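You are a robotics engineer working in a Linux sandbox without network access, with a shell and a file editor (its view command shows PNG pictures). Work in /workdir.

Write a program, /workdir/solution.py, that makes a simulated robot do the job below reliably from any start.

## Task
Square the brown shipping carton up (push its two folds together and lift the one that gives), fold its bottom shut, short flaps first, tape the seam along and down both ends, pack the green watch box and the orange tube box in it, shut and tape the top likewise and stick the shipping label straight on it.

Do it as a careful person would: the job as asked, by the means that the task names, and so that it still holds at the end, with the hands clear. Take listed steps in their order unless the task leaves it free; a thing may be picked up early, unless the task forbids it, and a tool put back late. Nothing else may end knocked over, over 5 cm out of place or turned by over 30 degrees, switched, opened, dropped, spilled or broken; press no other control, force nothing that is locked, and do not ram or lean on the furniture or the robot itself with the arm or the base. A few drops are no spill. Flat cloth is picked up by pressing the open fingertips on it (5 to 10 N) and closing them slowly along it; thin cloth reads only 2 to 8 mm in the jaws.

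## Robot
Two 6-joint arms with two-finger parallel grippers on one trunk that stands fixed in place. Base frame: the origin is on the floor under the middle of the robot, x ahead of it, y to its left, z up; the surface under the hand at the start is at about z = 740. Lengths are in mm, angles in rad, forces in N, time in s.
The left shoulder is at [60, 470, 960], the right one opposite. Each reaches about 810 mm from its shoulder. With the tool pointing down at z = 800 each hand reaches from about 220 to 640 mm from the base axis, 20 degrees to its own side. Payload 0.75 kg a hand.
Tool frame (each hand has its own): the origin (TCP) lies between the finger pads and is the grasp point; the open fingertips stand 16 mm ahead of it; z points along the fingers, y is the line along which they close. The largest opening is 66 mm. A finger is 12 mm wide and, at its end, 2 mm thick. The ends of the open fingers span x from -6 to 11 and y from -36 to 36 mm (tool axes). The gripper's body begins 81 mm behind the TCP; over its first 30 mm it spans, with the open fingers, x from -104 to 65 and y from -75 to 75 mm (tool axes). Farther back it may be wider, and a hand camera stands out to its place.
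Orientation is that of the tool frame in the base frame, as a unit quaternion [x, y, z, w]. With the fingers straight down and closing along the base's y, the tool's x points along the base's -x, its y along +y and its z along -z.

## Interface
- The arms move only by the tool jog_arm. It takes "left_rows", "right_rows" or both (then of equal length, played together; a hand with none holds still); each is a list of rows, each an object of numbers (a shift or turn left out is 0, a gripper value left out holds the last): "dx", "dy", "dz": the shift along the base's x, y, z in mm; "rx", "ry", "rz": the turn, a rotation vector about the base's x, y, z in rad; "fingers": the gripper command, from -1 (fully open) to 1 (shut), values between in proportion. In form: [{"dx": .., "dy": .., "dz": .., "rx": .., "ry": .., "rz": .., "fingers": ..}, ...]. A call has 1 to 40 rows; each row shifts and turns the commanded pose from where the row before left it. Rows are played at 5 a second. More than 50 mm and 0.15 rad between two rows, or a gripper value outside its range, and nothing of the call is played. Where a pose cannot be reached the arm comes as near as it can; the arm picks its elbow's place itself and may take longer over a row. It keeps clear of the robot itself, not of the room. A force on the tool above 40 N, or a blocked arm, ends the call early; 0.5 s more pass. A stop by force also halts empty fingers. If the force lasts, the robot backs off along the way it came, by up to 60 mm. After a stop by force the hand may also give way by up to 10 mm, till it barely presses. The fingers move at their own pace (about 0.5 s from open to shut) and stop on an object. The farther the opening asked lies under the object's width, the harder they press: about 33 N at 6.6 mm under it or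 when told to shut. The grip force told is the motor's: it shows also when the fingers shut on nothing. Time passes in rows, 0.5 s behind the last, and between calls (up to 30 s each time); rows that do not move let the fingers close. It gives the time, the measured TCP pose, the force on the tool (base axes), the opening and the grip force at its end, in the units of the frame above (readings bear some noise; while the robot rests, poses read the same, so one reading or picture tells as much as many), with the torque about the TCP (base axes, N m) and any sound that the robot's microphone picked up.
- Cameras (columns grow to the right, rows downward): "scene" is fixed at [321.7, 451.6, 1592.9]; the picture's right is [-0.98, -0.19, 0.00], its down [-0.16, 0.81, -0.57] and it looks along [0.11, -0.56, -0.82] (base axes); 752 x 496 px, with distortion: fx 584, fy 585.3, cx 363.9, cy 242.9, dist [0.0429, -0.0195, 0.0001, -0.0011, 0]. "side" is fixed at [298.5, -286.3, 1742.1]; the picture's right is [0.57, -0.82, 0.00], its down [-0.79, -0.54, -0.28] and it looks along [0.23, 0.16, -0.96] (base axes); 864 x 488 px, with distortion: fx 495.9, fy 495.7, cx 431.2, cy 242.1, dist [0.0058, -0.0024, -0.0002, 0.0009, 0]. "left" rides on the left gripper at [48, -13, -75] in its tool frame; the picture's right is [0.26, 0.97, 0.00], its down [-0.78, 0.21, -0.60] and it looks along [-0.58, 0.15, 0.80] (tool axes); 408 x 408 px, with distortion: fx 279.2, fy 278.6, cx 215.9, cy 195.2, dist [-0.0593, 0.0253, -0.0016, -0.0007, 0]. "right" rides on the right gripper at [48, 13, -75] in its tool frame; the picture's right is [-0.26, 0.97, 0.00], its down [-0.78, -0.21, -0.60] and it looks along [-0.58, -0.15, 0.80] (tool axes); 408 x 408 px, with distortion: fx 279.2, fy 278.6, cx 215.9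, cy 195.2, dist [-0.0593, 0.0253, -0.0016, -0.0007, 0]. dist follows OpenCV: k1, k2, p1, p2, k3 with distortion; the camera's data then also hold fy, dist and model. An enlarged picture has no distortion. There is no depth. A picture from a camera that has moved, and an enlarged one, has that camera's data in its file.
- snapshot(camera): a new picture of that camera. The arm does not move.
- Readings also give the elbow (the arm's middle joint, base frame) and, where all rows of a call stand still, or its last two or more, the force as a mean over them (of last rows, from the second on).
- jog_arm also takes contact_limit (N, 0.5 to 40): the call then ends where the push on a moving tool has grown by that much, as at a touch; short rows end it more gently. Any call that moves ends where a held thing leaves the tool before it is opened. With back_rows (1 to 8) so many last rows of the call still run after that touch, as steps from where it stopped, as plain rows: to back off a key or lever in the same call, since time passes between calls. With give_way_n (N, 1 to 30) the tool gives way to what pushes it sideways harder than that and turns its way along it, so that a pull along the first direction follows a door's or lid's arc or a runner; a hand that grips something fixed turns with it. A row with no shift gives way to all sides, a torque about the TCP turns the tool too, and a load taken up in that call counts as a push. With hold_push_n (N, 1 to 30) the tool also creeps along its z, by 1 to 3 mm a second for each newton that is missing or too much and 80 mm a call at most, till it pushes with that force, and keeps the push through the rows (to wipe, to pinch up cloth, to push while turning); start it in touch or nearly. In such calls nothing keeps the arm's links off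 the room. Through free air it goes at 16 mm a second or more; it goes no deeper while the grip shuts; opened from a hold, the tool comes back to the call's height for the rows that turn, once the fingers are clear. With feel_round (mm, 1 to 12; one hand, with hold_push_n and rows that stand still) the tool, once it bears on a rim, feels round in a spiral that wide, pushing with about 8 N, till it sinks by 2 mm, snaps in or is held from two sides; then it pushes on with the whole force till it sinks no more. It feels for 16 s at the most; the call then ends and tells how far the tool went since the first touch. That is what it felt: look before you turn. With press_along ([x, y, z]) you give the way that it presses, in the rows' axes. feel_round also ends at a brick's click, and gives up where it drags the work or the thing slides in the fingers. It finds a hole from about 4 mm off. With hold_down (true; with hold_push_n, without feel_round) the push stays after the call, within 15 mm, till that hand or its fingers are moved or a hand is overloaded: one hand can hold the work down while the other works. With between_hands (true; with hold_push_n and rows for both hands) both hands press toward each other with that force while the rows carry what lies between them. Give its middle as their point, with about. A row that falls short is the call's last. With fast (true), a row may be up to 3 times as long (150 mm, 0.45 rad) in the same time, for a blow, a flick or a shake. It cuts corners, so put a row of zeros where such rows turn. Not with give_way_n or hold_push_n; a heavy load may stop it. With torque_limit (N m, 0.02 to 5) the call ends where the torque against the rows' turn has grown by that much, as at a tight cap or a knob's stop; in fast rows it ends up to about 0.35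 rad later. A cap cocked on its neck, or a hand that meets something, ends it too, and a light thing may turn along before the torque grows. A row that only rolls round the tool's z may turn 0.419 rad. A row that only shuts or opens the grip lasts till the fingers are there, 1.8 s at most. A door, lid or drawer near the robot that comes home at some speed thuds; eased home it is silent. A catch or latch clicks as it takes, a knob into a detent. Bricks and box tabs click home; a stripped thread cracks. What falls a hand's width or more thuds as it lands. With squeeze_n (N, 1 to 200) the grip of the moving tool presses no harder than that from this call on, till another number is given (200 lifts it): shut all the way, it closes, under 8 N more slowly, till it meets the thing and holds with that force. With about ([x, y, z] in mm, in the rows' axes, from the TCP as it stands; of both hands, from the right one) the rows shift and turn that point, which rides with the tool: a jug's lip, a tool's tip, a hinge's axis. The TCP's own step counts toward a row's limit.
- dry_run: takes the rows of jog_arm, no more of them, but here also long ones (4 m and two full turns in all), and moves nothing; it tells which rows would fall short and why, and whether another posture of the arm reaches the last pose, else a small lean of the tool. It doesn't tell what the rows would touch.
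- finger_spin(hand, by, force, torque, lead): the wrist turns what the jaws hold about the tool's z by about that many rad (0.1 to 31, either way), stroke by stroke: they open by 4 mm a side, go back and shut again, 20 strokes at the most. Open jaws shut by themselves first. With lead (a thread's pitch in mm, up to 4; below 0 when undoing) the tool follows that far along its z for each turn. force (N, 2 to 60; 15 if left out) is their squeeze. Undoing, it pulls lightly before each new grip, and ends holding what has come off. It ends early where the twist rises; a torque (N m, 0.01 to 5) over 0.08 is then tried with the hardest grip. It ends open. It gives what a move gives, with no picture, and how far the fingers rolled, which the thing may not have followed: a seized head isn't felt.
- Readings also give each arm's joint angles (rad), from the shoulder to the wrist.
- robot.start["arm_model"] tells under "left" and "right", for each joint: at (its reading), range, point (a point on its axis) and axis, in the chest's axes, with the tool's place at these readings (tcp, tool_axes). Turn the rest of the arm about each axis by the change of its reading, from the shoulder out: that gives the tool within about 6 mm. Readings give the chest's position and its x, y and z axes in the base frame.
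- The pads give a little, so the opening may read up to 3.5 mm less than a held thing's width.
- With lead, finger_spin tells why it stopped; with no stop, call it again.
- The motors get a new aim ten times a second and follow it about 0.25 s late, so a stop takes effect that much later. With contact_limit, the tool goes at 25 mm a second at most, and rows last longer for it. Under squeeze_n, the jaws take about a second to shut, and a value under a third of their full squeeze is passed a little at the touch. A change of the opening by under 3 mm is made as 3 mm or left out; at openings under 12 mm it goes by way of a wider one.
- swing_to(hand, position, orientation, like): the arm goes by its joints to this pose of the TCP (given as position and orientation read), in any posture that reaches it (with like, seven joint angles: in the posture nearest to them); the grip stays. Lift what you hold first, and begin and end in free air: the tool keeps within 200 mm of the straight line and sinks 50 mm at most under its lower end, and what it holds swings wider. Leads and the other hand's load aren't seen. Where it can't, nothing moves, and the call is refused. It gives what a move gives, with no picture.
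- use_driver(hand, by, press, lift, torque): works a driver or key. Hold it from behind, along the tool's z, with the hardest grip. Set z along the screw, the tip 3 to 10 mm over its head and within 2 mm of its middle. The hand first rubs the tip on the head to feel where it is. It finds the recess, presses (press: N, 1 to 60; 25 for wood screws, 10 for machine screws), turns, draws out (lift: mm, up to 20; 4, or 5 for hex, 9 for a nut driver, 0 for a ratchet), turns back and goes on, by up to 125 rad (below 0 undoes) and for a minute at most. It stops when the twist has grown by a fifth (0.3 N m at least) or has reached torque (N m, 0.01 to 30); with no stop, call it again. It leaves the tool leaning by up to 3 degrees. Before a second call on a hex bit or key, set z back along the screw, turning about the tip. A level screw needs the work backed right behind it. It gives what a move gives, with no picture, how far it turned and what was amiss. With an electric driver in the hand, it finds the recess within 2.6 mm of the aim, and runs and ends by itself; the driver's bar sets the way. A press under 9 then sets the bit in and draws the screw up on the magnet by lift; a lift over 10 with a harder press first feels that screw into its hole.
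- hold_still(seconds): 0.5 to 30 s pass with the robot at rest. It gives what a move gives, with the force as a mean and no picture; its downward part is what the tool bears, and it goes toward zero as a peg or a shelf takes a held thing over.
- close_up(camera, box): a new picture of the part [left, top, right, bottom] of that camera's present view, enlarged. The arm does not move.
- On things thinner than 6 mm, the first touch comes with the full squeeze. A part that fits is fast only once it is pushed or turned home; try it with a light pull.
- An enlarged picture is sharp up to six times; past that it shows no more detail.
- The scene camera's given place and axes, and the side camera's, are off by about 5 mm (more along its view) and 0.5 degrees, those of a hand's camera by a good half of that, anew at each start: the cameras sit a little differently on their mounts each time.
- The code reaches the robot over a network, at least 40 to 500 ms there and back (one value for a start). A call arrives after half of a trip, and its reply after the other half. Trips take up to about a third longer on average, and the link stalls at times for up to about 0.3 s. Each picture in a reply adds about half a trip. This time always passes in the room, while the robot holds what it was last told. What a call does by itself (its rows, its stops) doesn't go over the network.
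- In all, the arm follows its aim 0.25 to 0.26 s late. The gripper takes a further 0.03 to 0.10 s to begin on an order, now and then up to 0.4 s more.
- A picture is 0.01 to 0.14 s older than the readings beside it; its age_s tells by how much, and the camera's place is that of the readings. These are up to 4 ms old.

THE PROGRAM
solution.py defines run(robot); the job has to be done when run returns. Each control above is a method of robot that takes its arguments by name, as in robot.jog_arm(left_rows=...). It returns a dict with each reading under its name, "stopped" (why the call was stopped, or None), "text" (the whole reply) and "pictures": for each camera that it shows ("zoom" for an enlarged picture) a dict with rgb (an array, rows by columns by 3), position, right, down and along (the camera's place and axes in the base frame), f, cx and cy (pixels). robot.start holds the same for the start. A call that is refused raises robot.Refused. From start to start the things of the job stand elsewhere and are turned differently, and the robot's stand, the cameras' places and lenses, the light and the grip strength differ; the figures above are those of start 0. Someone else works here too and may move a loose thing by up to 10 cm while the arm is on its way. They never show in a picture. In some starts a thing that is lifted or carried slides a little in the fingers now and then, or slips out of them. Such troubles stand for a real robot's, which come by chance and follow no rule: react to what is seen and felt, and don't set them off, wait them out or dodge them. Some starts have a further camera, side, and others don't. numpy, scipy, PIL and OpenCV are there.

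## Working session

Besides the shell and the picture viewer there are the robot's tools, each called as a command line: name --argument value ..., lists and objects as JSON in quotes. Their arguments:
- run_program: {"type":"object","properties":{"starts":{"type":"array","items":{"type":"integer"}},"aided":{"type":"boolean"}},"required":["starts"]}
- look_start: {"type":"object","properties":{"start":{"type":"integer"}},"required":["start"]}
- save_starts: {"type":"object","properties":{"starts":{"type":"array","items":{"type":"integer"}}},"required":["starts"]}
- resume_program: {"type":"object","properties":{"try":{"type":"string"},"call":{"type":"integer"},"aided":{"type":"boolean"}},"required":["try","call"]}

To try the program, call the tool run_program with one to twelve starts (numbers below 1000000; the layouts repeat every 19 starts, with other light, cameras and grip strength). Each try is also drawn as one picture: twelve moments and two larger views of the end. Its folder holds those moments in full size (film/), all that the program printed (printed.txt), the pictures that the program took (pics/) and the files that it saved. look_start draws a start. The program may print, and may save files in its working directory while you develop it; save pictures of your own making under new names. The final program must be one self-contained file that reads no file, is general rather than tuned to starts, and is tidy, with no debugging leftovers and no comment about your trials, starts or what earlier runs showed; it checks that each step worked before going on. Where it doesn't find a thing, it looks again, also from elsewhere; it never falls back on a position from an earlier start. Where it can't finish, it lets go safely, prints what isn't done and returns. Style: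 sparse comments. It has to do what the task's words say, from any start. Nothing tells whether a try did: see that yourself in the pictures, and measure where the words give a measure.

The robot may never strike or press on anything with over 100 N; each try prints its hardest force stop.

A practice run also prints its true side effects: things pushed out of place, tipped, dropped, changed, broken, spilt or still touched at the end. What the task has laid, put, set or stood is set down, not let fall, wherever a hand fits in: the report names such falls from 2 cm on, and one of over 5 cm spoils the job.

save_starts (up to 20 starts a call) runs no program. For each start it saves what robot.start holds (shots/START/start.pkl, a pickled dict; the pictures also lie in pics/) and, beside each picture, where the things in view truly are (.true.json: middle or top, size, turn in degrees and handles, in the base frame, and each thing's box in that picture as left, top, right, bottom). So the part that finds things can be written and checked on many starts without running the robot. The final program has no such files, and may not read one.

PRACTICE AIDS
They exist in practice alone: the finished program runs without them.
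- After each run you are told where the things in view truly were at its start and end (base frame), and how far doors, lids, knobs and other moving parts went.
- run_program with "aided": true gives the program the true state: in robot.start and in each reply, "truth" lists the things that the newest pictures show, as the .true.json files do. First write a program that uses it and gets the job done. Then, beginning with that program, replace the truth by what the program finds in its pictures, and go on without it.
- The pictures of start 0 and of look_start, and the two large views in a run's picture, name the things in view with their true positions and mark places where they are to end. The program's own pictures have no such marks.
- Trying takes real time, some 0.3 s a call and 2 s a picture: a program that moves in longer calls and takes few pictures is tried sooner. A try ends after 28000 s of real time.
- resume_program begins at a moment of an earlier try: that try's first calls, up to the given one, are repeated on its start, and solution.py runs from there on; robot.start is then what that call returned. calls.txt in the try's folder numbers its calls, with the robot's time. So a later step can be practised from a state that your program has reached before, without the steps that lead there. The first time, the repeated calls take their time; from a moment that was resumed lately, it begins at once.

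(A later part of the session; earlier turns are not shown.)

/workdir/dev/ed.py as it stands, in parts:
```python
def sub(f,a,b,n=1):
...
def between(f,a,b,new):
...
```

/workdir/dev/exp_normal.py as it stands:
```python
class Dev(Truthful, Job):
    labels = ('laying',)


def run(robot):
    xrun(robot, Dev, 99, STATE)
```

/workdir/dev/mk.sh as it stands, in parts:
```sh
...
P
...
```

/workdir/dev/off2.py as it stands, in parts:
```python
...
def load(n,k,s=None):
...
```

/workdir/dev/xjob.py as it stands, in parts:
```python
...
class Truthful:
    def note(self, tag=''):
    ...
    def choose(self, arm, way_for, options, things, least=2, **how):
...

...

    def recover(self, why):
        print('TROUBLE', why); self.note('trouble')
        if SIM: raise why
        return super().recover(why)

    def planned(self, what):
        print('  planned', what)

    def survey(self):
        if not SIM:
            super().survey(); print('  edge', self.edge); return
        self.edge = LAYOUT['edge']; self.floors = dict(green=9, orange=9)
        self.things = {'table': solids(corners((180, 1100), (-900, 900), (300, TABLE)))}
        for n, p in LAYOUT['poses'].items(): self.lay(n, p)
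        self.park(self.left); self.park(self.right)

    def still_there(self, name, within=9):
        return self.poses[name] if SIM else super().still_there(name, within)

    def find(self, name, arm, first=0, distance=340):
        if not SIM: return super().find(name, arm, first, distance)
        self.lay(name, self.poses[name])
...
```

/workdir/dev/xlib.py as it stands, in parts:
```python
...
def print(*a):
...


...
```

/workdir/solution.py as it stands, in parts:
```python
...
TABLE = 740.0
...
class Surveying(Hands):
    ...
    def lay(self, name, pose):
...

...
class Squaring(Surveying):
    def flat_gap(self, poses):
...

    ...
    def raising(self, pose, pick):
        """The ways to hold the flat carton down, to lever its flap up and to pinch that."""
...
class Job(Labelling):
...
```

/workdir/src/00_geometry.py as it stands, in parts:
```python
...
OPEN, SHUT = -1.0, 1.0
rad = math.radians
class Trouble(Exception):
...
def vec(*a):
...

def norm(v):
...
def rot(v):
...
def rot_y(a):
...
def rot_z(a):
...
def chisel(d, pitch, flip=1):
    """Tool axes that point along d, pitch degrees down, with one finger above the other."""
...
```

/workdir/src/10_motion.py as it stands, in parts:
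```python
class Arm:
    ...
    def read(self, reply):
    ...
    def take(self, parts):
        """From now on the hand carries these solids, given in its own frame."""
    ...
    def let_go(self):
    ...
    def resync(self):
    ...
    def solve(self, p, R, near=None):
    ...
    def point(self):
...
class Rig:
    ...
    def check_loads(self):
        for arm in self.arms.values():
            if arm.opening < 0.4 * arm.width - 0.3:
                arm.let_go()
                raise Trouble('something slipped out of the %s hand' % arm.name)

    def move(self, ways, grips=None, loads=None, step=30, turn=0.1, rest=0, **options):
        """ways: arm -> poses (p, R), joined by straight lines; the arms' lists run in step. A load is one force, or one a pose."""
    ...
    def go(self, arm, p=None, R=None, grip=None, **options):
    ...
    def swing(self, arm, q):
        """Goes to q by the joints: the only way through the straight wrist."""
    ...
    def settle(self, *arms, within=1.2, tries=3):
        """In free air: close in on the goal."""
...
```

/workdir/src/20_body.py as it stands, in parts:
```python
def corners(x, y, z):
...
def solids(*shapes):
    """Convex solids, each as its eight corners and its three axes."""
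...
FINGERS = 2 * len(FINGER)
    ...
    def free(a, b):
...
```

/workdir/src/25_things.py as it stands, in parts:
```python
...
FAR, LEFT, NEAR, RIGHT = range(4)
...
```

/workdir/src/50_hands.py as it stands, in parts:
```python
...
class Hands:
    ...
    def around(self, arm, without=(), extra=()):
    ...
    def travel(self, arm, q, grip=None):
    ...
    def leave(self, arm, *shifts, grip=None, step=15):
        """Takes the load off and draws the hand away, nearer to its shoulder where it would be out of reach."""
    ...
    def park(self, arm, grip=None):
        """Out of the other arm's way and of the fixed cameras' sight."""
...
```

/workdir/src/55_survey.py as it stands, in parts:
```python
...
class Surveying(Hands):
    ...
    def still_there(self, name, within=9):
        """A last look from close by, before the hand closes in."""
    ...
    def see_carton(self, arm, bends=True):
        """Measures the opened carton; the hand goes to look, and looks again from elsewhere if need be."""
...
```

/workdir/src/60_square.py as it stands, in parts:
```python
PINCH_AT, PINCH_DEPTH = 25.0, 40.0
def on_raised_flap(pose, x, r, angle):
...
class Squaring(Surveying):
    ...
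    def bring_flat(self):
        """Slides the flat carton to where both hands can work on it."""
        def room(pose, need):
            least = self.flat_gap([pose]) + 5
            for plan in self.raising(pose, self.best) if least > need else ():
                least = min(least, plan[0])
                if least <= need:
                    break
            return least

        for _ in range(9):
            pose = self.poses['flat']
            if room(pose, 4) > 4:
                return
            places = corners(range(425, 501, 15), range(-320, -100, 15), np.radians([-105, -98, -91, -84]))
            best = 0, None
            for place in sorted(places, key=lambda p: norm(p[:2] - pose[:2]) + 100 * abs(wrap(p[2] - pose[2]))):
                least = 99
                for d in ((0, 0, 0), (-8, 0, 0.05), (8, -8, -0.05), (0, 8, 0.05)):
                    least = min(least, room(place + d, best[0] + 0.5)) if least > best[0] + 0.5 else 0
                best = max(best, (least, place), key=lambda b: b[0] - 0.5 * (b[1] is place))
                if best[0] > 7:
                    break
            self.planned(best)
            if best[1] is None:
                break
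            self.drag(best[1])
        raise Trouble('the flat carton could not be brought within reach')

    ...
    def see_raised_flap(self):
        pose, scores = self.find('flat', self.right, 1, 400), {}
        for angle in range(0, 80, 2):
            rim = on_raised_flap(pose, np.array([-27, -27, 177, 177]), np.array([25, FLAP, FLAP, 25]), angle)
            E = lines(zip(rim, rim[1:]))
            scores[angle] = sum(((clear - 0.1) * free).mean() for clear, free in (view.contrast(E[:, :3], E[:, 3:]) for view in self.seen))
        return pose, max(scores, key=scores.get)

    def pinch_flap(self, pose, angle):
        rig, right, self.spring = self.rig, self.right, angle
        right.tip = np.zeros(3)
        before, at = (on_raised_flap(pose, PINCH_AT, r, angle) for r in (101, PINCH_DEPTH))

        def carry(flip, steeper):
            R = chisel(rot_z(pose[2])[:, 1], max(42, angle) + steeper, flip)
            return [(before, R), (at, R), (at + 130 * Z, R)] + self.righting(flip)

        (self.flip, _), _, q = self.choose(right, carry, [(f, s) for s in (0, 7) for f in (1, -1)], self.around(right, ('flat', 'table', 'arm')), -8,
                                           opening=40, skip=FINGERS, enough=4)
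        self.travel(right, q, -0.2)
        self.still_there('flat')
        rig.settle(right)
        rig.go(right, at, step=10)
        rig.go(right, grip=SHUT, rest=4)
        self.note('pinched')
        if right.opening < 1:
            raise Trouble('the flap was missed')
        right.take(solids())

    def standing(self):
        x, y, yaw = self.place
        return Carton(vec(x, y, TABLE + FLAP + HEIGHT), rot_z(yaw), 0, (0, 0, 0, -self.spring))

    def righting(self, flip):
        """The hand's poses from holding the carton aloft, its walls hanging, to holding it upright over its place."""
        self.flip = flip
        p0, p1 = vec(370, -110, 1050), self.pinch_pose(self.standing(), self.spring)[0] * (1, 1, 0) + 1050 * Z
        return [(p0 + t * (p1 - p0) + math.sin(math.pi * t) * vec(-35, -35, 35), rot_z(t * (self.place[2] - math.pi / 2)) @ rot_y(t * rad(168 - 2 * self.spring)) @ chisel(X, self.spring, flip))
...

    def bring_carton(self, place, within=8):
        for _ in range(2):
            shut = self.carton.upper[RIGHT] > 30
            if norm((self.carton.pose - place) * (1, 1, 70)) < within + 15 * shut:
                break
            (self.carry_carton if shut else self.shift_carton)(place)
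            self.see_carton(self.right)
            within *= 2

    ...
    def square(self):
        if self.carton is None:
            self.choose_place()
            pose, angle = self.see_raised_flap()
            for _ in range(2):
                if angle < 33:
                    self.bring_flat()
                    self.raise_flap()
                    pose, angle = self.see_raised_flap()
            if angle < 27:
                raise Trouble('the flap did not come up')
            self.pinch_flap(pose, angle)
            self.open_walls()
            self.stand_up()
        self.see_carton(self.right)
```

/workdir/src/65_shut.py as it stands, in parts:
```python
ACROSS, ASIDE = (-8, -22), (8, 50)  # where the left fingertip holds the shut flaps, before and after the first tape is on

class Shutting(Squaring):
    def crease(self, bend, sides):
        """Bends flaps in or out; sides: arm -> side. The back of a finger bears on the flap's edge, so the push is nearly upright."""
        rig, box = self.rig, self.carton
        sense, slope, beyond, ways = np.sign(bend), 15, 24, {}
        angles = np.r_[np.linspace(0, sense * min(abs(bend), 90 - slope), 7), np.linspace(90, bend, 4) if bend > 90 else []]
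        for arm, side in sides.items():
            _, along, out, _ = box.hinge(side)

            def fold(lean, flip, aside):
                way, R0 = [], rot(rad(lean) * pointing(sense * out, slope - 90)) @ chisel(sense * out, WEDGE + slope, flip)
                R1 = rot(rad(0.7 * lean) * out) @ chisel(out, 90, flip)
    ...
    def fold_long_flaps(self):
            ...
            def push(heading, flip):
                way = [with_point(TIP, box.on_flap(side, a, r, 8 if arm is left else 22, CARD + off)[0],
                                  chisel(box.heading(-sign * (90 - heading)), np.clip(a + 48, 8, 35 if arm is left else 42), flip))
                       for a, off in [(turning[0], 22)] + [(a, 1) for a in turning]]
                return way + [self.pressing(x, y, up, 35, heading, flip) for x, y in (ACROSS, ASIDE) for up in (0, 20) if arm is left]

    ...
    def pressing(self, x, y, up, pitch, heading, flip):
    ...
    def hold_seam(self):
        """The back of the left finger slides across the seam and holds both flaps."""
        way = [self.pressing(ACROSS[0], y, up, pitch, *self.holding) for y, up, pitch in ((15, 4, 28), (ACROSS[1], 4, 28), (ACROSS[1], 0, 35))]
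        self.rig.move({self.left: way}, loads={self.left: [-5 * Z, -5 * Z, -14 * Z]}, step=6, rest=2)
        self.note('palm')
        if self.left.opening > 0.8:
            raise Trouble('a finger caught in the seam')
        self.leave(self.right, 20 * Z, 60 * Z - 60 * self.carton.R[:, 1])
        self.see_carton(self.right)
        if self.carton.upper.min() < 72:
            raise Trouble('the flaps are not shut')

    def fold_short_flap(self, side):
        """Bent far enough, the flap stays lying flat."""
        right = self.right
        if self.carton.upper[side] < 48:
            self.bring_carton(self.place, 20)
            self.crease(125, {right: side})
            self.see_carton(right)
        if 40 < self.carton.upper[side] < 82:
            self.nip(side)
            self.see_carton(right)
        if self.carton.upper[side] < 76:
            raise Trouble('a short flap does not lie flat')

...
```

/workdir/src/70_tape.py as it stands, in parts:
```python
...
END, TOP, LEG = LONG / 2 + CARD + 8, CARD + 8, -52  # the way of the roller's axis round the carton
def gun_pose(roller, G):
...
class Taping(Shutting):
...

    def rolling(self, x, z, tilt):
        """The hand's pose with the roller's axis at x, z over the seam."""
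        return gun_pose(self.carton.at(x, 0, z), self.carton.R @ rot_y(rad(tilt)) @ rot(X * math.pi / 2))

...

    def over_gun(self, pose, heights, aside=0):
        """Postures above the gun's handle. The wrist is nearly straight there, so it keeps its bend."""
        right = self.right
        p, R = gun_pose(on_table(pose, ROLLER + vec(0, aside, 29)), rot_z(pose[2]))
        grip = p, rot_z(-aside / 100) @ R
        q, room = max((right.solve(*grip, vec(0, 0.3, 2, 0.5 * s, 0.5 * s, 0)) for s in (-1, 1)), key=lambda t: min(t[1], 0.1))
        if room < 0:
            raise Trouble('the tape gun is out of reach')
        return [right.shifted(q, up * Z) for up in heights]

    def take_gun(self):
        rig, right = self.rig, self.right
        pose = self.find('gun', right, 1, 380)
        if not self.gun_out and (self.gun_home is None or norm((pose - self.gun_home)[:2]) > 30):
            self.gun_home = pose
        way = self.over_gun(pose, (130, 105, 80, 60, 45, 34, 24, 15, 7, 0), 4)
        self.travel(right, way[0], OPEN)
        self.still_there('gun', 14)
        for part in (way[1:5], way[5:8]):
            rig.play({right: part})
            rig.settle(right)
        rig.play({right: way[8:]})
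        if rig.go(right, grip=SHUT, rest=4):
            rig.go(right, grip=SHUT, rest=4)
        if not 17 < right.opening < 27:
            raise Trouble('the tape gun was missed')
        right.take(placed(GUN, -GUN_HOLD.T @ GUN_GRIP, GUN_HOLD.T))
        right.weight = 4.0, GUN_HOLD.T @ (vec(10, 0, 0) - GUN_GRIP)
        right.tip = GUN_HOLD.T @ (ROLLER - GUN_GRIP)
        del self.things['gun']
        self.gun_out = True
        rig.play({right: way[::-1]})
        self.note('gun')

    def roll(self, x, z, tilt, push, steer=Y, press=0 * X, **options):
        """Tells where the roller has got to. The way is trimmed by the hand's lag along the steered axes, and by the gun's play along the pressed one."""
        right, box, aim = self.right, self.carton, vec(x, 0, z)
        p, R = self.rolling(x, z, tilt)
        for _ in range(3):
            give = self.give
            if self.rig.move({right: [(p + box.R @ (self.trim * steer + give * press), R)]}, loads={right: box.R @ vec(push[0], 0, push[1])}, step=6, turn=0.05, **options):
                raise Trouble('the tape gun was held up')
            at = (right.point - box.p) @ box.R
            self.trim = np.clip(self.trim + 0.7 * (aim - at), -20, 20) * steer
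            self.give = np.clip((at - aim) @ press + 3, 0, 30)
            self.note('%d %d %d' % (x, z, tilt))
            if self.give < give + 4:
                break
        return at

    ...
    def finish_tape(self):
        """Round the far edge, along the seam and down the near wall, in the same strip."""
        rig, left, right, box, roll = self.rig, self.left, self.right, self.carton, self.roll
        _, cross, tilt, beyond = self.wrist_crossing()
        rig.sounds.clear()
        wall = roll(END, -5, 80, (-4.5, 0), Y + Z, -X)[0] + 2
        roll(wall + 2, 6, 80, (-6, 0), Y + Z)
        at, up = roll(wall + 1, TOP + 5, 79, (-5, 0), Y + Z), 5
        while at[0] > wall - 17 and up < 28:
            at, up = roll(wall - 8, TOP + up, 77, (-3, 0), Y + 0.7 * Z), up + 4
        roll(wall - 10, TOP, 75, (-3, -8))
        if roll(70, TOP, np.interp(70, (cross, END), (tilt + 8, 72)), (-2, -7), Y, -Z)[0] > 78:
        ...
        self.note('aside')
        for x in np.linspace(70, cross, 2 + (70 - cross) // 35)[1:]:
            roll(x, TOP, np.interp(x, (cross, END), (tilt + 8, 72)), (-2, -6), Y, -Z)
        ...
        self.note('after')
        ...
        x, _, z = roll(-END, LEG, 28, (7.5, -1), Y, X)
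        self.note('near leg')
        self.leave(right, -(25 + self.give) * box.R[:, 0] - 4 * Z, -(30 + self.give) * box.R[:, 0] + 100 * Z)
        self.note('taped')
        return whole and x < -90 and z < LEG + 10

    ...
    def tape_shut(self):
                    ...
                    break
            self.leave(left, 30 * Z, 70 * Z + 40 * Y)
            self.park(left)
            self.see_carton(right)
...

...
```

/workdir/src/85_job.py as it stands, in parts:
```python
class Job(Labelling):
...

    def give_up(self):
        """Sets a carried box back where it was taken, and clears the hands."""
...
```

```bash
cd /workdir && cp dev/exp_normal.py dev/exp.py && cat dev/ed.py && grep -n "0\.02" src/30_flat.py src/28_sight.py src/55_survey.py && cat src/55_survey.py
```

```text
def sub(f,a,b,n=1):
    import glob
    f=glob.glob('/workdir/src/%s*'%f)[0] if f[0].isdigit() else '/workdir/'+f
    s=open(f).read(); assert a in s,(f,a); open(f,'w').write(s.replace(a,b) if n==0 else s.replace(a,b,n))
def between(f,a,b,new):
    import glob
    f=glob.glob('/workdir/src/%s*'%f)[0] if f[0].isdigit() else '/workdir/'+f
    s=open(f).read(); i=s.index(a); j=len(s) if b is None else s.index(b,i+1); open(f,'w').write(s[:i]+new+s[j:])
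src/30_flat.py:87:        x = least_squares(lambda x: np.r_[((moved(x).project(P[good]) - q[good]) * n[good]).sum(1), 0.02 * x],
src/30_flat.py:106:        if room > 0.02 and q[4] > 0.4 and abs(q[3]) < 1.5:
src/55_survey.py:109:                if clear > 0.31 - 0.02 * attempt and shown > 0.6:


# How each thing looks, the region in which it is sought, the step of the search and the yaws.
SOUGHT = {'flat': (flat_model(), (280, -520), (640, 120), 20, np.arange(0, 180, 8)),
          'leaflet': (leaflet_model(), (650, -520), (960, 120), 20, np.arange(-30, 31, 6)),
          'gun': (gun_model(), (280, -780), (660, -230), 12, np.arange(-64, 65, 8)),
          'label': (label_model(), (440, -160), (720, 360), 10, np.arange(-48, 49, 8)),
          'green': (box_model('green'), (210, -130), (600, 420), 9, np.arange(0, 360, 15)),
          'orange': (box_model('orange'), (210, -130), (600, 420), 8, np.arange(0, 360, 15)),
          'board': (board_model(), (270, -60), (540, 360), 15, np.arange(-40, 41, 8))}
SHAPES = {'flat': block(6 * Z, np.eye(3), (SPAN, 258, 12)), 'leaflet': leaflet_solids(), 'gun': placed(GUN, 29 * Z, np.eye(3)),
          'label': np.concatenate([block(vec(26, 0, FEEDER[2] / 2), np.eye(3), FEEDER), block(FEEDER[2] * Z, np.eye(3), (*LABEL, 2))]),
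          'board': block(BOARD[2] / 2 * Z, np.eye(3), BOARD),
          **{name: block((BOARD[2] + size[2] / 2) * Z, np.eye(3), size) for name, size in GOODS.items()}}


class Surveying(Hands):
    def view(self, name, P=None, half=0):
        cam = self.rig.zoom(name, P, half) if half and name not in HANDS else self.rig.look(name)
        free = free_view(self.rig, cam)
        if name not in self.grey:
            self.grey[name] = table_tone(cam, free)
        return View(cam, free, self.grey[name])

    def views(self, points, least=0.25):
        """Pictures from all cameras that see enough of these points."""
        middle = points.mean(0)
        half = np.linalg.norm(points - middle, axis=1).max() + 70
        near = [h for h in HANDS if norm(self.rig.arms[h].point - middle) < 520]
        return [self.view(name, middle, half) for name in [*self.rig.fixed, *near] if self.share(name, points) >= least]

    def watch(self, arm, points, distance, anew=False, steep=False):
        """Takes the hand to where its camera sees the points and the arm hides few of them from the fixed cameras."""
        postures = view_postures(arm, points.mean(0), distance, self.rng, 0.4 if steep else 0.85) + [arm.goal_q] * (not anew and not steep)
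        ways = np.array([norm((q - arm.goal_q) * (3, 3, 2, 1, 1.5, 0.7)) for q in postures])
        picks = np.argsort(abs(ways - 2.5 * anew))[:50]
        gap = clearance(arm, [postures[i] for i in picks], self.around(arm), 66)
        worth = {i: sum((1.5 if name == arm.name else 1) * self.share(name, points, {arm: postures[i]}) for name in (arm.name, *self.rig.fixed))
                 - 0.12 * abs(ways[i] - 2.5 * anew) for i in picks[gap > 35]}
        if worth and ways[max(worth, key=worth.get)]:
            self.travel(arm, postures[max(worth, key=worth.get)], None if len(arm.held) else OPEN)

    def lay(self, name, pose):
        self.poses[name] = pose
        self.things[name] = placed(SHAPES[name], on_table(pose, 0 * Z), rot_z(pose[2]))

    def match(self, name, views, near=None):
        """The thing's pose in these pictures, first sought near its last place, or None."""
        model, low, high, step, yaws = SOUGHT[name]
        others = [self.things[n] for n in self.poses if n in self.things and n not in (name, 'board') and not {n, name} <= set(GOODS)]
        others.append(above(self.carton.panels(), TABLE + 45) if self.carton else solids())
        views = [view.without(np.concatenate(others)) for view in views]
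        for wide in [False] * (near is not None) + [True]:
            guesses = model.search(views, low, high, step, np.radians(yaws)) if wide else [near]
            if name == 'flat' and wide:
                guesses = [guesses[0], guesses[0] + (0, 0, math.pi)]
            pose, clear, shown = model.fit(views, guesses, 1.5 * step)
            if name in GOODS:  # it may rest on the board, on the table or on both
                fits = {floor: box_model(name, floor).fit(views, [pose], 8) for floor in (9, 4, 0)}
                self.floors[name] = max(fits, key=lambda floor: fits[floor][1] + 0.003 * floor)
                pose, clear, shown = fits[self.floors[name]]
            like = model.resemblance(views, pose)
            self.matched(name, views, pose, clear, shown, like)
            if shown > 0.4 and clear > (0.3 if name == 'leaflet' else 0.38) and like > (0.06 if name in ('leaflet', 'orange') else 0.15):
                return vec(*pose[:2], wrap(pose[2]))
        return None

    def matched(self, *found):
        pass

    def find(self, name, arm, first=0, distance=340):
        """Looks for a thing from where the hands are, and then from elsewhere."""
        _, low, high, _, _ = SOUGHT[name]
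        for attempt in range(first, 5):
            if name in self.things and attempt < 2:
                points = self.things[name][:, :8].reshape(-1, 3)
                points = np.vstack([points, (points + points.mean(0)) / 2])
            else:
                points, distance = grid(*(np.array([low, high]).T * 0.8 + np.add(low, high)[:, None] * 0.1), TABLE + 30, 70), 430
            if attempt:
                self.watch(arm, points, distance, attempt > 1)
            self.seen = self.views(points)
            pose = self.match(name, self.seen, self.poses.get(name))
            if pose is not None:
                self.lay(name, pose)
                return pose
        raise Trouble('the %s is not to be seen' % name)

    def still_there(self, name, within=9):
        """A last look from close by, before the hand closes in."""
        before = self.poses[name]
        pose = self.match(name, self.views(block_edges(self.things[name], 40)[:, :3]), before)
        if pose is not None and (norm((pose - before)[:2]) > within or abs(math.sin(pose[2] - before[2])) > within / 75):
            self.lay(name, pose)
            raise Trouble('the %s has been moved' % name)

    def carton_points(self):
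        return inner_points(self.carton.panels()[:8], 90)

    def see_carton(self, arm, bends=True):
        """Measures the opened carton; the hand goes to look, and looks again from elsewhere if need be."""
        for attempt in range(5):
            points = self.carton_points()
            self.watch(arm, np.vstack([points, WORK[::3]]) if attempt > 1 else points, 400 + 20 * attempt, attempt > 0)
            self.seen = self.views(points)
            for wide in (False, True):
                box, clear, shown = fit_carton(self.seen, self.carton, wide, bends)
                self.fitted(box, clear, shown, arm)
                if clear > 0.31 - 0.02 * attempt and shown > 0.6:
                    self.carton = box
                    return
        raise Trouble('the carton is not to be seen standing')

    def fitted(self, *found):
        pass

    def carton_still_there(self):
        self.seen = self.views(self.carton_points())
        pose, clear, shown = carton_model(self.carton).fit(self.seen, [self.carton.pose], 5)
        self.fitted(self.carton.moved(pose), clear, shown, None)
        if shown > 0.4 and clear < 0.21:
            raise Trouble('the carton has been moved')

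    def calibrate(self):
        """Finds the arms' and cameras' errors from pictures of the flat carton."""
        rig = self.rig

        def sight(name, pose, wide):
            cam = self.view(name, on_table(pose, 0 * Z), 270).cam
            found = match_flat(cam, free_view(rig, cam), pose, wide)
            return [(name, cam, found)] if found else []

        pose = self.poses['flat']
        for _ in range(3):
            sights = [s for name in rig.fixed for s in sight(name, pose, 18)]
            for arm, side in ((self.left, 1), (self.right, -1)):
                target = on_table(pose, side * np.clip(-200 - side * pose[1], 0, 100) * np.sign(math.sin(pose[2])) * X)
                postures = view_postures(arm, target, 335, self.rng)
                self.park(self.other(arm))
                postures = telling_views(arm, [q for q, gap in zip(postures, clearance(arm, postures, self.around(arm), 66)) if gap > 40], 6)
                while postures:
                    self.travel(arm, postures.pop(int(np.argmin([abs(q - arm.goal_q).sum() for q in postures]))), OPEN)
                    sights += sight(arm.name, pose, 48)
            self.watch(self.right, on_table(pose, grid((-170, 170), (-120, 120), 5, 60)), 430)
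            now = self.match('flat', [self.view(name) for name in rig.fixed], pose)
            if now is not None and norm((now - pose) * (1, 1, 200)) > 12:
                pose = now
            elif min(sum(name == hand for name, _, _ in sights) for hand in HANDS) >= 4:
                pose, misfit = self.adjust(pose, sights)
                if max(misfit) < 1.5:
                    return self.lay('flat', pose)
        raise Trouble('the arms could not be measured against the cameras')

    def adjust(self, pose, sights):
        return adjust(self.rig, pose, sights)

    def survey(self):
        rig, left, right = self.rig, self.left, self.right
        self.things = {'table': solids(corners((180, 1100), (-900, 900), (300, TABLE))), 'unseen': solids(corners((180, 1100), (-900, 900), (TABLE, TABLE + 90))),
                       'leaflet': placed(leaflet_solids(500), vec(725, -200, TABLE), np.eye(3))}
        self.park(left)
        for attempt in range(3):
            self.watch(right, WORK, 430, attempt > 0)
            views = [self.view(name) for name in rig.fixed]
            for name in ('flat', 'leaflet'):
                pose = self.match(name, views)
                if pose is not None:
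                    self.lay(name, pose)
            if 'flat' in self.poses:
                break
        else:
            raise Trouble('the flat carton is not to be seen')
        self.calibrate()
        seen = []
        for arm, names, region in ((right, ['gun'], grid((320, 600), (-680, -400), TABLE + 30, 70)),
                                   (left, ['label', 'green', 'orange', 'board'], grid((280, 640), (-20, 300), TABLE + 30, 70))):
            self.watch(arm, region, 420)
            views = self.views(region)
            seen += views
            for name in names:
                pose = self.match(name, views)
                self.lay(name, self.find(name, arm, 1) if pose is None else pose)
        seen += [self.view(name) for name in rig.fixed]
        pose = self.match('leaflet', seen, self.poses.get('leaflet'))
        if pose is not None:
            self.lay('leaflet', pose)
        self.edge = table_edge([view.without(np.concatenate([self.things[name] for name in self.poses])) for view in seen])
        del self.things['unseen']
        self.park(left)
```

```bash
cd /workdir && cat > /tmp/e1.py <<'P'
exec(open('dev/ed.py').read())
# C
sub('30', "if room > 0.02 and q[4] > 0.4", "if room > 0.08 and q[4] > 0.4")
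sub('50', """        for _ in range(3):
            opening, things =""", """        for _ in range(3):
            if arm.q[2] < 0.25:  # rows cannot steer a stretched arm
                arm.resync()
                self.rig.swing(arm, arm.q + vec(0, -0.3, 0.45, 0, -0.15, 0))
            opening, things =""")
sub('10', """                    if room < 0:
                        raise""", """                    if room < min(0, arm.solve(*arm.goal)[1] - 0.01):
                        raise""")
# D, E
sub('60', """        return pose, max(scores, key=scores.get)
""", """        down, up = (max((a for a in scores if (a >= 20) == raised), key=scores.get) for raised in (False, True))
        return pose, up if up > 20 and scores[up] > 0.68 * scores[down] else down
""")
between('60', "    def pinch_flap", "    def standing", '''    def pinch_flap(self, pose, angle):
        """Takes the raised flap, and bends it further if it has come up too little."""
        rig, right, ey, low = self.rig, self.right, rot_z(pose[2])[:, 1], angle < 38
        right.tip, self.spring = np.zeros(3), 44 if low else angle
        before, at = (on_raised_flap(pose, PINCH_AT, r, max(angle, 34)) for r in (101, PINCH_DEPTH))

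        def bending(flip):
            return [(on_raised_flap(pose, PINCH_AT, PINCH_DEPTH, a), chisel(ey, a, flip)) for a in (60, 76, 92, 76, 60, 44) if low]

        def carry(flip, steeper):
            R = chisel(ey, max(42, angle) + steeper, flip)
            return [(before, R), (at, R), *bending(flip), (at + 130 * Z, R)] + self.righting(flip)

        (self.flip, _), _, q = self.choose(right, carry, [(f, s) for s in (0, 7) for f in (1, -1)], self.around(right, ('flat', 'table', 'arm')), -8,
                                           opening=40, skip=FINGERS, enough=4)
        self.travel(right, q, -0.2)
        self.still_there('flat')
        rig.settle(right)
        rig.go(right, at, step=10)
        rig.go(right, grip=SHUT, rest=4)
        self.note('pinched')
        if right.opening < 1:
            raise Trouble('the flap was missed')
        right.take(solids())
        if low:
            rig.move({right: bending(self.flip)}, loads={right: [-6 * Z] * 4 + [0 * Z] * 2}, turn=0.07)
            self.note('pinched')

''')
sub('60', """                if angle < 33:
""", """                if angle < 24:
""")
sub('60', "if angle < 27:", "if angle < 24:")
sub('60', """        for _ in range(9):
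            pose = self.poses['flat']
            if room(pose, 4) > 4:""", """        for need in [4] * 4 + [2.2] * 5:
            pose = self.poses['flat']
            if room(pose, need) > need:""")
sub('60', """    def bring_carton(self, place, within=8):
        for _ in range(2):
            shut = self.carton.upper[RIGHT] > 30
            if norm((self.carton.pose - place) * (1, 1, 70)) < within + 15 * shut:""", """    def bring_carton(self, place, within=8):
        for _ in range(2):
            shut, off = self.carton.upper[RIGHT] > 30, self.carton.pose - place
            if norm(off * (1, 1, 70)) < within + 15 * shut and abs(off[2]) < max(0.13, within / 190):""")
# B
sub('65', """for x, y in (ACROSS, ASIDE) for up in (0, 20) if arm is left]""",
          """for x, y in (ACROSS, ASIDE) for up in (0, 20) if arm is left] \\
                    + [self.pressing(*ASIDE, 0, 58, heading, flip)] * (arm is left)""")
sub('65', """        self.note('palm')
""", """        self.on_seam = True
        self.note('palm')
""")
sub('65', """    def fold_short_flap""", '''    def release_seam(self):
        """The finger rolls onto its tip first, since lifted flat it may cling to the card."""
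        left, self.on_seam = self.left, False
        x, y, _ = (left.point - self.carton.p) @ self.carton.R
        self.rig.move({left: [self.pressing(x, y, up, 58, *self.holding) for up in (0, 25)]}, loads={left: [-8 * Z, 0 * Z]}, step=8, turn=0.07)
        self.leave(left, 50 * Z + 40 * Y)

    def fold_short_flap''')
sub('65', "class Shutting(Squaring):\n", "class Shutting(Squaring):\n    on_seam = False\n\n")
sub('70', """            self.leave(left, 30 * Z, 70 * Z + 40 * Y)
""", """            self.release_seam()
""")
# A
between('70', "    def rolling", "    def over_gun", '''    def rolling(self, x, z, tilt, y=0, slew=0):
        """The hand's pose with the roller's axis at x, z over the seam."""
        return gun_pose(self.carton.at(x, y, z), self.carton.R @ rot_z(rad(slew)) @ rot_y(rad(tilt)) @ rot(X * math.pi / 2))

    def wrist_crossing(self):
        """Where on the seam, and at what tilt and slew of the gun, the wrist can pass through straight without rolling."""
        tried = []
        for x, tilt, slew in corners(range(-85, 71, 5), range(26, 63, 3), range(-15, 16, 5)):
            before, after = (self.right.solve(*self.rolling(x, 12, tilt + s * 8, 0, slew), vec(0.8, 0.3, 1.5, 1, s, 1.5))[0] for s in (1, -1))
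            if before[4] > 0.1 and after[4] < -0.1:
                tried.append((abs(before[3] - after[3]) + abs(before[4] + after[4]) + 0.03 * abs(slew), x, tilt, slew, after))
        if not tried:
            raise Trouble('the seam lies badly for the tape gun')
        return min(tried, key=lambda t: t[0])[1:]

''')
sub('70', """        if rig.go(right, grip=SHUT, rest=4):
            rig.go(right, grip=SHUT, rest=4)
""", """        rig.go(right, grip=SHUT, rest=6, squeeze_n=12)
        if rig.go(right, grip=SHUT, rest=3, squeeze_n=200):
            rig.go(right, grip=SHUT, rest=4)
""")
sub('70', "press=0 * X, **options):", "press=0 * X, y=0, slew=0, **options):")
sub('70', """vec(x, 0, z)
        p, R = self.rolling(x, z, tilt)""", """vec(x, y, z)
        p, R = self.rolling(x, z, tilt, y, slew)""")
sub('70', """        _, cross, tilt, beyond = self.wrist_crossing()
""", """        cross, tilt, slew, beyond = self.wrist_crossing()
        low = min(24, tilt - 10)
""")
between('70', "        for x in np.linspace(70, cross", "        self.note('near leg')", '''        for x in np.linspace(70, cross, 2 + int(70 - cross) // 35)[1:]:
            roll(x, TOP, np.interp(x, (cross, END), (tilt + 8, 72)), (-2, -6), Y, -Z, slew=slew * max(0, 1 - (x - cross) / 70))
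        rig.swing(right, right.solve(*self.rolling(cross, TOP - self.give, tilt - 8, 0, slew), beyond)[0])
        self.note('after')
        for x in np.linspace(cross, -100, 2 + int(100 + cross) // 35)[1:]:
            roll(x, TOP, low, (-2, -6), Y, -Z)
        roll(-END - 5, TOP, low, (0, -4), y=5)
        for out in (5, 10, 15, 20):
            if roll(-END - out, -6, low, (0, -2), y=7)[2] < -6:
                break
        roll(-END, -12, low, (7.5, -1), Y, X, y=10)  # pushed like this, the gun turns a little in the grip
        whole = 'snap' not in rig.sounds and rig.sounds.count('rip') > 3
        rig.sounds.clear()
        for z in (-24, -36, LEG):
            x, _, down = roll(-END, z, low, (7.5, -1), Y, X, y=10)
            whole = whole and (z < -24 or 'snap' not in rig.sounds)
        whole = whole and 'rip' in rig.sounds
''')
sub('70', "return whole and x < -90 and z < LEG + 10", "return whole and x < -90 and down < LEG + 10")
sub('85', """        arm.let_go()
        if arm.point[2]""", """        arm.let_go()
        if arm is self.left and self.on_seam:
            return self.release_seam()
        if arm.point[2]""")
between('85', "    def recover", "    def give_up", '''    def recover(self, why):
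        for arm in (self.right, self.left):
            self.free(arm)
        empty = [arm for arm in (self.left, self.right) if not len(arm.held)]
        for arm in empty:
            self.park(arm)
        if self.carton:
            self.see_carton(empty[-1])

    def persist(self, step, tries=5):
        trouble = None
        for _ in range(tries):
            try:
                if trouble:
                    self.recover(trouble)
                return step()
            except (Trouble, self.rig.robot.Refused) as why:
                trouble = why
        raise trouble

''')
P
python3 /tmp/e1.py && grep -n "def corners" -A3 src/20_body.py && dev/mk.sh && cat dev/simall && dev/simall 2>&1 | tail -25
```

```text
3:def corners(x, y, z):
4-    return np.array([(a, b, c) for a in x for b in y for c in z], float)
5-
6-
#!/bin/bash
# simall "starts" [args]
st=${1:-$(seq 0 18)}; shift
echo $st | tr ' ' '\n' | xargs -P2 -I{} sh -c "OMP_NUM_THREADS=1 python3 /workdir/dev/sim.py {} $* > /tmp/sim_{}.log 2>&1"
```

```bash
cd /workdir && python3 - <<'P'
exec(open('dev/ed.py').read())
sub('10', "if room < min(0, arm.solve(*arm.goal)[1] - 0.01):", "if room < 0 and room < arm.solve(*arm.goal)[1] - 0.01:")
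P
for i in $(seq 0 18); do echo "$i: $(grep -E 'TROUBLE|GAVE|== end|Error' /tmp/sim_$i.log | sort -u | tr '\n' ' ' | cut -c1-200)"; done; cat dev/sim.py | head -60
```

```text
0: == end t=853 calls 417 cpu 12 
1: == end t=891 calls 425 cpu 14 
2: == end t=797 calls 402 cpu 12 
3: == end t=866 calls 423 cpu 12 
4: GAVE UP the flat carton could not be brought within reach TROUBLE the flat carton could not be brought within reach 
5: == end t=848 calls 406 cpu 11 
6: == end t=848 calls 421 cpu 11 
7: == end t=836 calls 406 cpu 12 
8: == end t=908 calls 435 cpu 17 
9: == end t=867 calls 419 cpu 13 
10: == end t=844 calls 413 cpu 11 
11: == end t=833 calls 408 cpu 13 
12: == end t=797 calls 401 cpu 10 
13: == end t=875 calls 424 cpu 12 
14: == end t=878 calls 434 cpu 14 
15: == end t=854 calls 411 cpu 12 
16: == end t=828 calls 416 cpu 12 
17: == end t=871 calls 425 cpu 13 
18: == end t=834 calls 401 cpu 11 
# kinematic stub: runs solution.py's run() without physics
import sys,pickle,json,glob,numpy as np
from scipy.spatial.transform import Rotation
src=open('/workdir/solution.py').read(); G={'__name__':'sol'}
import os; os.makedirs('/tmp/sim%d'%os.getpid()); os.chdir('/tmp/sim%d'%os.getpid()); exec(compile(src,'solution.py','exec'),G)
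s=int(sys.argv[1]) if len(sys.argv)>1 else 0
class Robot:
    class Refused(Exception): pass
    def __init__(self):
        self.start=pickle.load(open('/workdir/shots/%d/start.pkl'%s,'rb')); T={}
        for f in glob.glob('/workdir/shots/%d/pics/*.true.json'%s):
            for t in json.load(open(f))['things']: T[t['name']]=t
        self.start['truth']=list(T.values()); self.r=dict(self.start); self.r['stopped']=None; self.r['text']=''
    def jog_arm(self,**k):
        rig=G['RIG']
        for h,a in rig.arms.items():
            if h+'_rows' in k:
                q=a.goal_q; p,R=a.chain(q)[:2]
                self.r[h+'_position']=p; self.r[h+'_orientation']=Rotation.from_matrix(R).as_quat(); self.r[h+'_joint angles']=np.insert(q,2,0)
                n=len(k[h+'_rows'])
                f=k[h+'_rows'][-1].get('fingers')
                if f is not None and k.get('squeeze_n')==10: self.r[h+'_opening']=54 if self.r[h+'_opening']>60 else 37
                elif f is not None: self.r[h+'_opening']=max(21.8 if h=='right' and p[1]<-380 and p[2]<800 else 2.2*(h=='right' or p[2]<840 and p[0]>430),33*(1-f))
        self.r['time_s']+=0.2*n+0.7
        return dict(self.r)
    def swing_to(self,hand,position,orientation,like):
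        self.r[hand+'_position']=position; self.r[hand+'_orientation']=orientation; self.r[hand+'_joint angles']=like; return dict(self.r)
    def sync(self,a):
        h=a.name; q=a.goal_q; p,R=a.chain(q)[:2]
        self.r[h+'_position']=p; self.r[h+'_orientation']=Rotation.from_matrix(R).as_quat(); self.r[h+'_joint angles']=np.insert(q,2,0); self.r[h+'_opening']=a.opening
    def snapshot(self,camera): return dict(pictures=self.start['pictures'],text='')
    def hold_still(self,seconds): return dict(self.r)
    def close_up(self,camera,box): return dict(pictures={'zoom':self.start['pictures'][camera]},text='')
R0=G['Rig'].__init__
def init(self,robot): R0(self,robot); G['RIG']=self
G['Rig'].__init__=init
G['SIM']=True; G['LAYOUT']=pickle.load(open('/workdir/v/layouts.pkl','rb'))[s%19]; G['ARGS']=sys.argv[2:]
try: G['run'](Robot())
except G['Trouble'] as e: pass
finally: os.system('rm -rf /tmp/sim%d'%os.getpid()); print('\n'.join(G['_log']))
```

```bash
cd /workdir && python3 -c "
import pickle,numpy as np
np.set_printoptions(precision=2,suppress=True)
L=pickle.load(open('v/layouts.pkl','rb'))
for i in (4,1,11): print(i,L[i])
"; head -12 /tmp/sim_4.log | cut -c1-200; ls shots/4/pics; sed -n 1,140p src/20_body.py
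```

```text
4 {'poses': {'flat': array([ 391.14, -350.44,   -1.45]), 'green': array([401.  ,  -6.  ,  -2.15]), 'orange': array([261.  , 107.  ,   0.17]), 'gun': array([ 386.  , -651.  ,    0.21]), 'label': array([517. , -24. ,  -0.3]), 'board': array([336.  ,  26.  ,   0.21]), 'leaflet': array([ 745.31, -345.  ,    0.04])}, 'edge': 190}
1 {'poses': {'flat': array([ 355.3 , -184.97,   -2.01]), 'green': array([409.  , 146.  ,   1.27]), 'orange': array([402.  , 275.  ,   1.94]), 'gun': array([ 381.  , -522.  ,    0.05]), 'label': array([526.  ,  94.  ,   0.38]), 'board': array([319.  , 205.  ,  -0.05]), 'leaflet': array([ 783.75, -177.81,   -0.01])}, 'edge': 190}
11 {'poses': {'flat': array([ 403.73, -204.08,   -1.41]), 'green': array([315.  , 183.  ,   1.97]), 'orange': array([426.  , 151.  ,  -1.75]), 'label': array([511.  ,  82.  ,   0.05]), 'board': array([346.  , 137.  ,  -0.23]), 'gun': array([ 378.62, -534.75,    0.07]), 'leaflet': array([ 742.81, -259.69,   -0.05])}, 'edge': 190}
== 0 find the things t=0 calls 0 cpu 0
== 1 square the carton t=6 calls 2 cpu 0
  planned (0, None)
TROUBLE the flat carton could not be brought within reach
TROUBLE the flat carton could not be brought within reach
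TROUBLE the flat carton could not be brought within reach
TROUBLE the flat carton could not be brought within reach
GAVE UP the flat carton could not be brought within reach
000_left.json
000_left.png
000_left.true.json
000_right.json
000_right.png
000_right.true.json
000_scene.json
000_scene.png
000_scene.true.json
000_side.json
000_side.png
000_side.true.json


def corners(x, y, z):
    return np.array([(a, b, c) for a in x for b in y for c in z], float)


def solids(*shapes):
    """Convex solids, each as its eight corners and its three axes."""
    return np.array([np.vstack([points, np.eye(3)]) for points in shapes]).reshape(-1, 11, 3)


def placed(parts, p, R):
    parts = parts @ R.T
    parts[:, :8] += p
    return parts


def block(centre, R, size):
    return placed(solids(corners(*np.outer(size, (-0.5, 0.5)))), centre, R)


def above(parts, z):
    parts = parts.copy()
    parts[:, :8, 2] = np.maximum(parts[:, :8, 2], z)
    return parts


def gaps(A, B, far=60.0):
    """The distance, or a little less, from each solid of A to the nearest of B; below 0 they overlap."""
    low_a, high_a, low_b, high_b = A[:, None, :8].min(2), A[:, None, :8].max(2), B[:, :8].min(1), B[:, :8].max(1)
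    rough = np.minimum(far, np.linalg.norm(np.maximum(0, np.maximum(low_a - high_b, low_b - high_a)), axis=-1))
    i, j = np.nonzero(rough < far)
    if len(i):
        a, b = A[i], B[j]
        across = np.cross(a[:, 8:, None], b[:, None, 8:]).reshape(-1, 9, 3) + 1e-7
        axes = np.concatenate([a[:, 8:], b[:, 8:], across / np.linalg.norm(across, axis=-1, keepdims=True)], 1)
        pa, pb = axes @ a[:, :8].transpose(0, 2, 1), axes @ b[:, :8].transpose(0, 2, 1)
        apart = np.maximum(pa.min(2) - pb.max(2), pb.min(2) - pa.max(2)).max(1)
        rough[i, j] = np.where(rough[i, j] > 0, np.maximum(apart, rough[i, j]), apart)
    return np.minimum(far, rough.min(1, initial=far))


FINGER_CUTS = [corners((-w, w), (0, t), (z,)) for z, w, t in ((16, 6, 2), (-8, 14, 17), (-32, 22, 32), (-81, 32, 38))]
FINGER = [np.vstack(pair) for pair in zip(FINGER_CUTS, FINGER_CUTS[1:])]
FINGERS = 2 * len(FINGER)


@functools.lru_cache(None)
def hand_solids(name, opening):
    """The fingers and the gripper's body in the tool frame."""
    side = 1 if name == 'left' else -1
    return solids(*[(piece + opening / 2 * Y) * (1, s, 1) for piece in FINGER for s in (1, -1)],
                  corners((-33, 33), (-75, 75), (-128, -81)), corners((33, 65), (-13 * side - 16, -13 * side + 16), (-111, -79)),
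                  corners((-104, -33), (-30, 30), (-111, -85)), corners((-118, -33), (-30, 30), (-145, -111)),
                  corners((-35, 35), (-40, 40), (-228, -128)))


def arm_solids(arm, q=None, opening=None):
    """The hand, what it holds, the forearm and the upper arm."""
    q = arm.q if q is None else q
    elbow, wrist = arm.chain(q + arm.err[:6])[2:]
    side = rot_z(q[0] * arm.sign[0])[:, 1]
    hand = np.concatenate([hand_solids(arm.name, round(arm.opening if opening is None else opening)), arm.held])
    links = [block((a + b) / 2, frame(b - a, side), (w, w, norm(b - a) + 50)) for a, b, w in ((elbow, wrist, 80), (arm.shoulder, elbow, 120))]
    return np.concatenate([placed(hand, *arm.place(q))] + links)


TRUNK = solids(corners((-300, 160), (-700, 700), (0, 845)),
               *[corners((-45, 165), (y - 105, y + 105), (0, 1000)) for y in (-470, 470)])


def clearance(arm, qs, things, opening=None, skip=0):
    """For each posture, the arm's distance from the things and its hand's from the trunk; skip leaves out the foremost solids."""
    parts = np.array([arm_solids(arm, q, gap) for q, gap in zip(qs, np.broadcast_to(opening, len(qs)))])
    return np.minimum(gaps(parts[:, skip:].reshape(-1, 11, 3), things).reshape(len(qs), -1).min(1),
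                      gaps(parts[:, :-2].reshape(-1, 11, 3), TRUNK).reshape(len(qs), -1).min(1) - 10)


def find_way(arm, q0, q1, things, opening, margin):
    """Postures that lead from q0 to q1 clear of the things, or None."""
    weight = vec(500, 450, 350, 130, 200, 90)
    ends = np.minimum(margin, clearance(arm, [q0, q1], things, opening)) - 3

    def free(a, b):
        qs = a + np.linspace(0, 1, int(norm((b - a) * weight) / 22) + 3)[1:-1, None] * (b - a)
        need = np.minimum(*[end + margin / 190 * np.linalg.norm((qs - q) * weight, axis=1) for end, q in zip(ends, (q0, q1))])
        return (clearance(arm, qs, things, opening) >= np.minimum(margin, need)).all()

    if free(q0, q1):
        return [q1]
    nodes, rng = [], np.random.default_rng(margin)
    low, high = arm.LOW + vec(0.1, 0.1, 0.5, 0.1, 2.15 if min(q0[4], q1[4]) > 0 else 0.1, 0.1), arm.HIGH - 0.1
    for q in (q0, q1):
        p, R = arm.place(q)
        home = unit((arm.shoulder - p) * (1, 1, 0))
        for d in (60 * Z, 140 * Z, 240 * Z, -70 * R[:, 2], 90 * (Z - R[:, 2]), 90 * (Z + home), 190 * (Z + home), 120 * home):
            node, room = arm.solve(p + d, R, q)
            nodes += [node] * int(room > 0.02)
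    for spread in (0.15, 0.35, 0.7):
        mix = rng.uniform(0, 1, (40, 1))
        nodes += list(np.clip(q0 + mix * (q1 - q0) + rng.normal(0, spread, (40, 6)) - (0, spread, 0, 0, 0, 0), low, high))
        nodes = [q for q, gap in zip(nodes, clearance(arm, nodes, things, opening)) if gap > min(margin, ends.min() + 10)]
        points = np.array([q0, q1] + nodes)
        cost = np.linalg.norm((points[:, None] - points) * weight, axis=2) + 60
        cost[0, 1] = cost[1, 0] = 0
        known = set()
        for _ in range(150):
            before = dijkstra(cost, indices=1, return_predecessors=True)[1]
            if before[0] < 0:
                break
            way = [0]
            while way[-1] != 1:
                way.append(before[way[-1]])
            for i, j in zip(way, way[1:]):
                if (i, j) not in known and not free(points[i], points[j]):
                    cost[i, j] = cost[j, i] = 0
                    break
                known.add((i, j))
            else:
                return list(points[way[1:]])
    return None


def paint(cam, parts, margin=0):
    """The pixels that these solids cover."""
    mask = np.zeros(cam.rgb.shape[:2], np.uint8)
    for P in parts[:, :8]:
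        depth = (P - cam.pos) @ cam.R[:, 2] - 12
        if depth.max() > 0:
            A, B, a, b = P[depth > 0], P[depth <= 0], depth[depth > 0], depth[depth <= 0]
            t = (a[:, None] / (a[:, None] - b))[..., None]
            P = np.vstack([A, (A[:, None] + t * (B - A[:, None])).reshape(-1, 3)])
            c = (P - cam.pos) @ cam.R
            uv = c[:, :2] / c[:, 2:] * np.diag(cam.K)[:2] + cam.K[:2, 2]
            cv2.fillConvexPoly(mask, cv2.convexHull(np.round(uv).astype(np.int32)), 1)
    return cv2.dilate(mask, np.ones((2 * margin + 1,) * 2)) > 0
```

View /workdir/shots/4/pics/000_side.png

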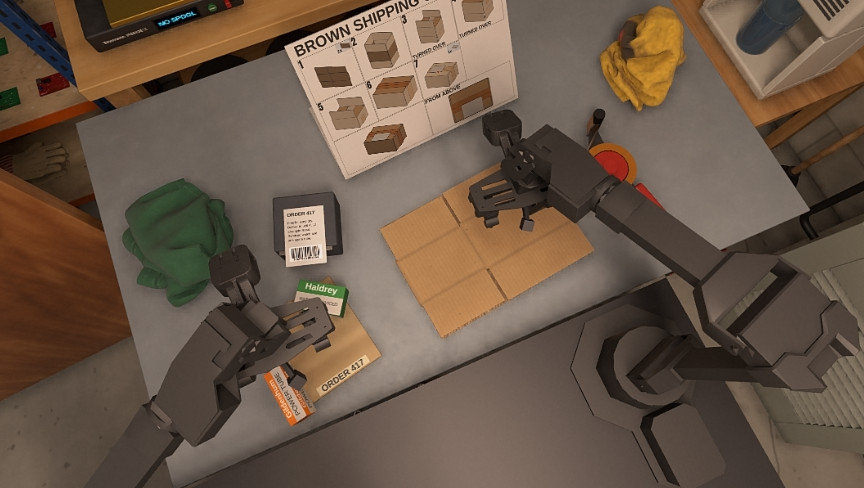

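```bash
cd /workdir && dev/mk.sh && cat > /tmp/l4.py <<'P'
import sys,pickle,numpy as np,os
os.chdir('/tmp'); G={'__name__':'s'}; exec(open('/workdir/solution.py').read(),G); globals().update(G)
class Rb:
    start=pickle.load(open('/workdir/shots/4/start.pkl','rb'))
job=Job(Rb()); L=pickle.load(open('/workdir/v/layouts.pkl','rb'))[4]
job.edge=L['edge']; job.things={'table': solids(corners((180, 1100), (-900, 900), (300, TABLE)))}
for n,p in L['poses'].items(): job.lay(n,p)
res=[]
for yaw in (-105,-95,-84,-75,-66,-58,-50):
  for x in range(380,501,20):
    for y in range(-330,-220,15):
        pose=vec(x,y,rad(yaw)); g=job.flat_gap([pose])+5
        if g<4: continue
        r=[]
        for p in job.raising(pose,job.best):
            r.append((round(p[0],1),p[1]))
            if p[0]<0: break
        res.append((min([g]+[a for a,_ in r]),x,y,yaw,round(g),r))
res.sort(key=lambda t:-t[0])
for r in res[:14]: print(r)
P
python3 /tmp/l4.py
```

```text
(no output)
```

```bash
cd /workdir && sed -i 's/for y in range(-330,-220,15)/for y in range(-380,-220,15)/; s/        if g<4: continue/        if y==-275 and x==400: print(yaw,g)\n        if g<4: continue/' /tmp/l4.py && python3 /tmp/l4.py
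```

```text
(no output)
```

```bash
cd /workdir && sed -i 's/^import sys,pickle/import builtins,sys,pickle/; s/^class Rb:/print=builtins.print\nclass Rb:/' /tmp/l4.py && python3 /tmp/l4.py
```

```text
-105 13.782827212904323
-95 16.352806951706107
-84 3.1447940027265275
-75 -1.7682591949580342
-66 20.706758069428247
-58 8.653732680006044
-50 10.156801443009869
(np.float64(3.9), 420, -290, -50, 15, [(12, (48,)), (np.float64(3.9), (-135, 46, 0))])
(np.float64(3.4), 440, -290, -58, 11, [(np.float64(3.4), (48,)), (np.float64(10.1), (-135, 46, 0))])
(np.float64(-0.2), 400, -275, -50, 10, [(np.float64(5.2), (52,)), (np.float64(-0.2), (-135, 52, 0))])
(np.float64(-2.2), 460, -350, -105, 18, [(np.float64(-2.2), (48,))])
(np.float64(-3.4), 440, -260, -105, 7, [(np.float64(-3.4), (52,))])
(np.float64(-4.7), 440, -335, -105, 37, [(np.float64(-4.7), (52,))])
(np.float64(-4.7), 440, -320, -105, 37, [(np.float64(-4.7), (52,))])
(np.float64(-4.7), 440, -305, -105, 36, [(np.float64(-4.7), (52,))])
(np.float64(-4.7), 440, -290, -105, 35, [(np.float64(-4.7), (52,))])
(np.float64(-4.7), 440, -275, -105, 22, [(np.float64(-4.7), (52,))])
(np.float64(-6.2), 440, -275, -95, 5, [(np.float64(4.2), (52,)), (np.float64(-6.2), (-135, 52, 0.4))])
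(np.float64(-6.3), 400, -290, -50, 23, [(np.float64(8.3), (52,)), (np.float64(-6.3), (-135, 46, 0))])
(np.float64(-7.3), 440, -350, -105, 33, [(np.float64(-7.3), (52,))])
(np.float64(-7.5), 460, -305, -95, 34, [(np.float64(-7.5), (48,))])
```

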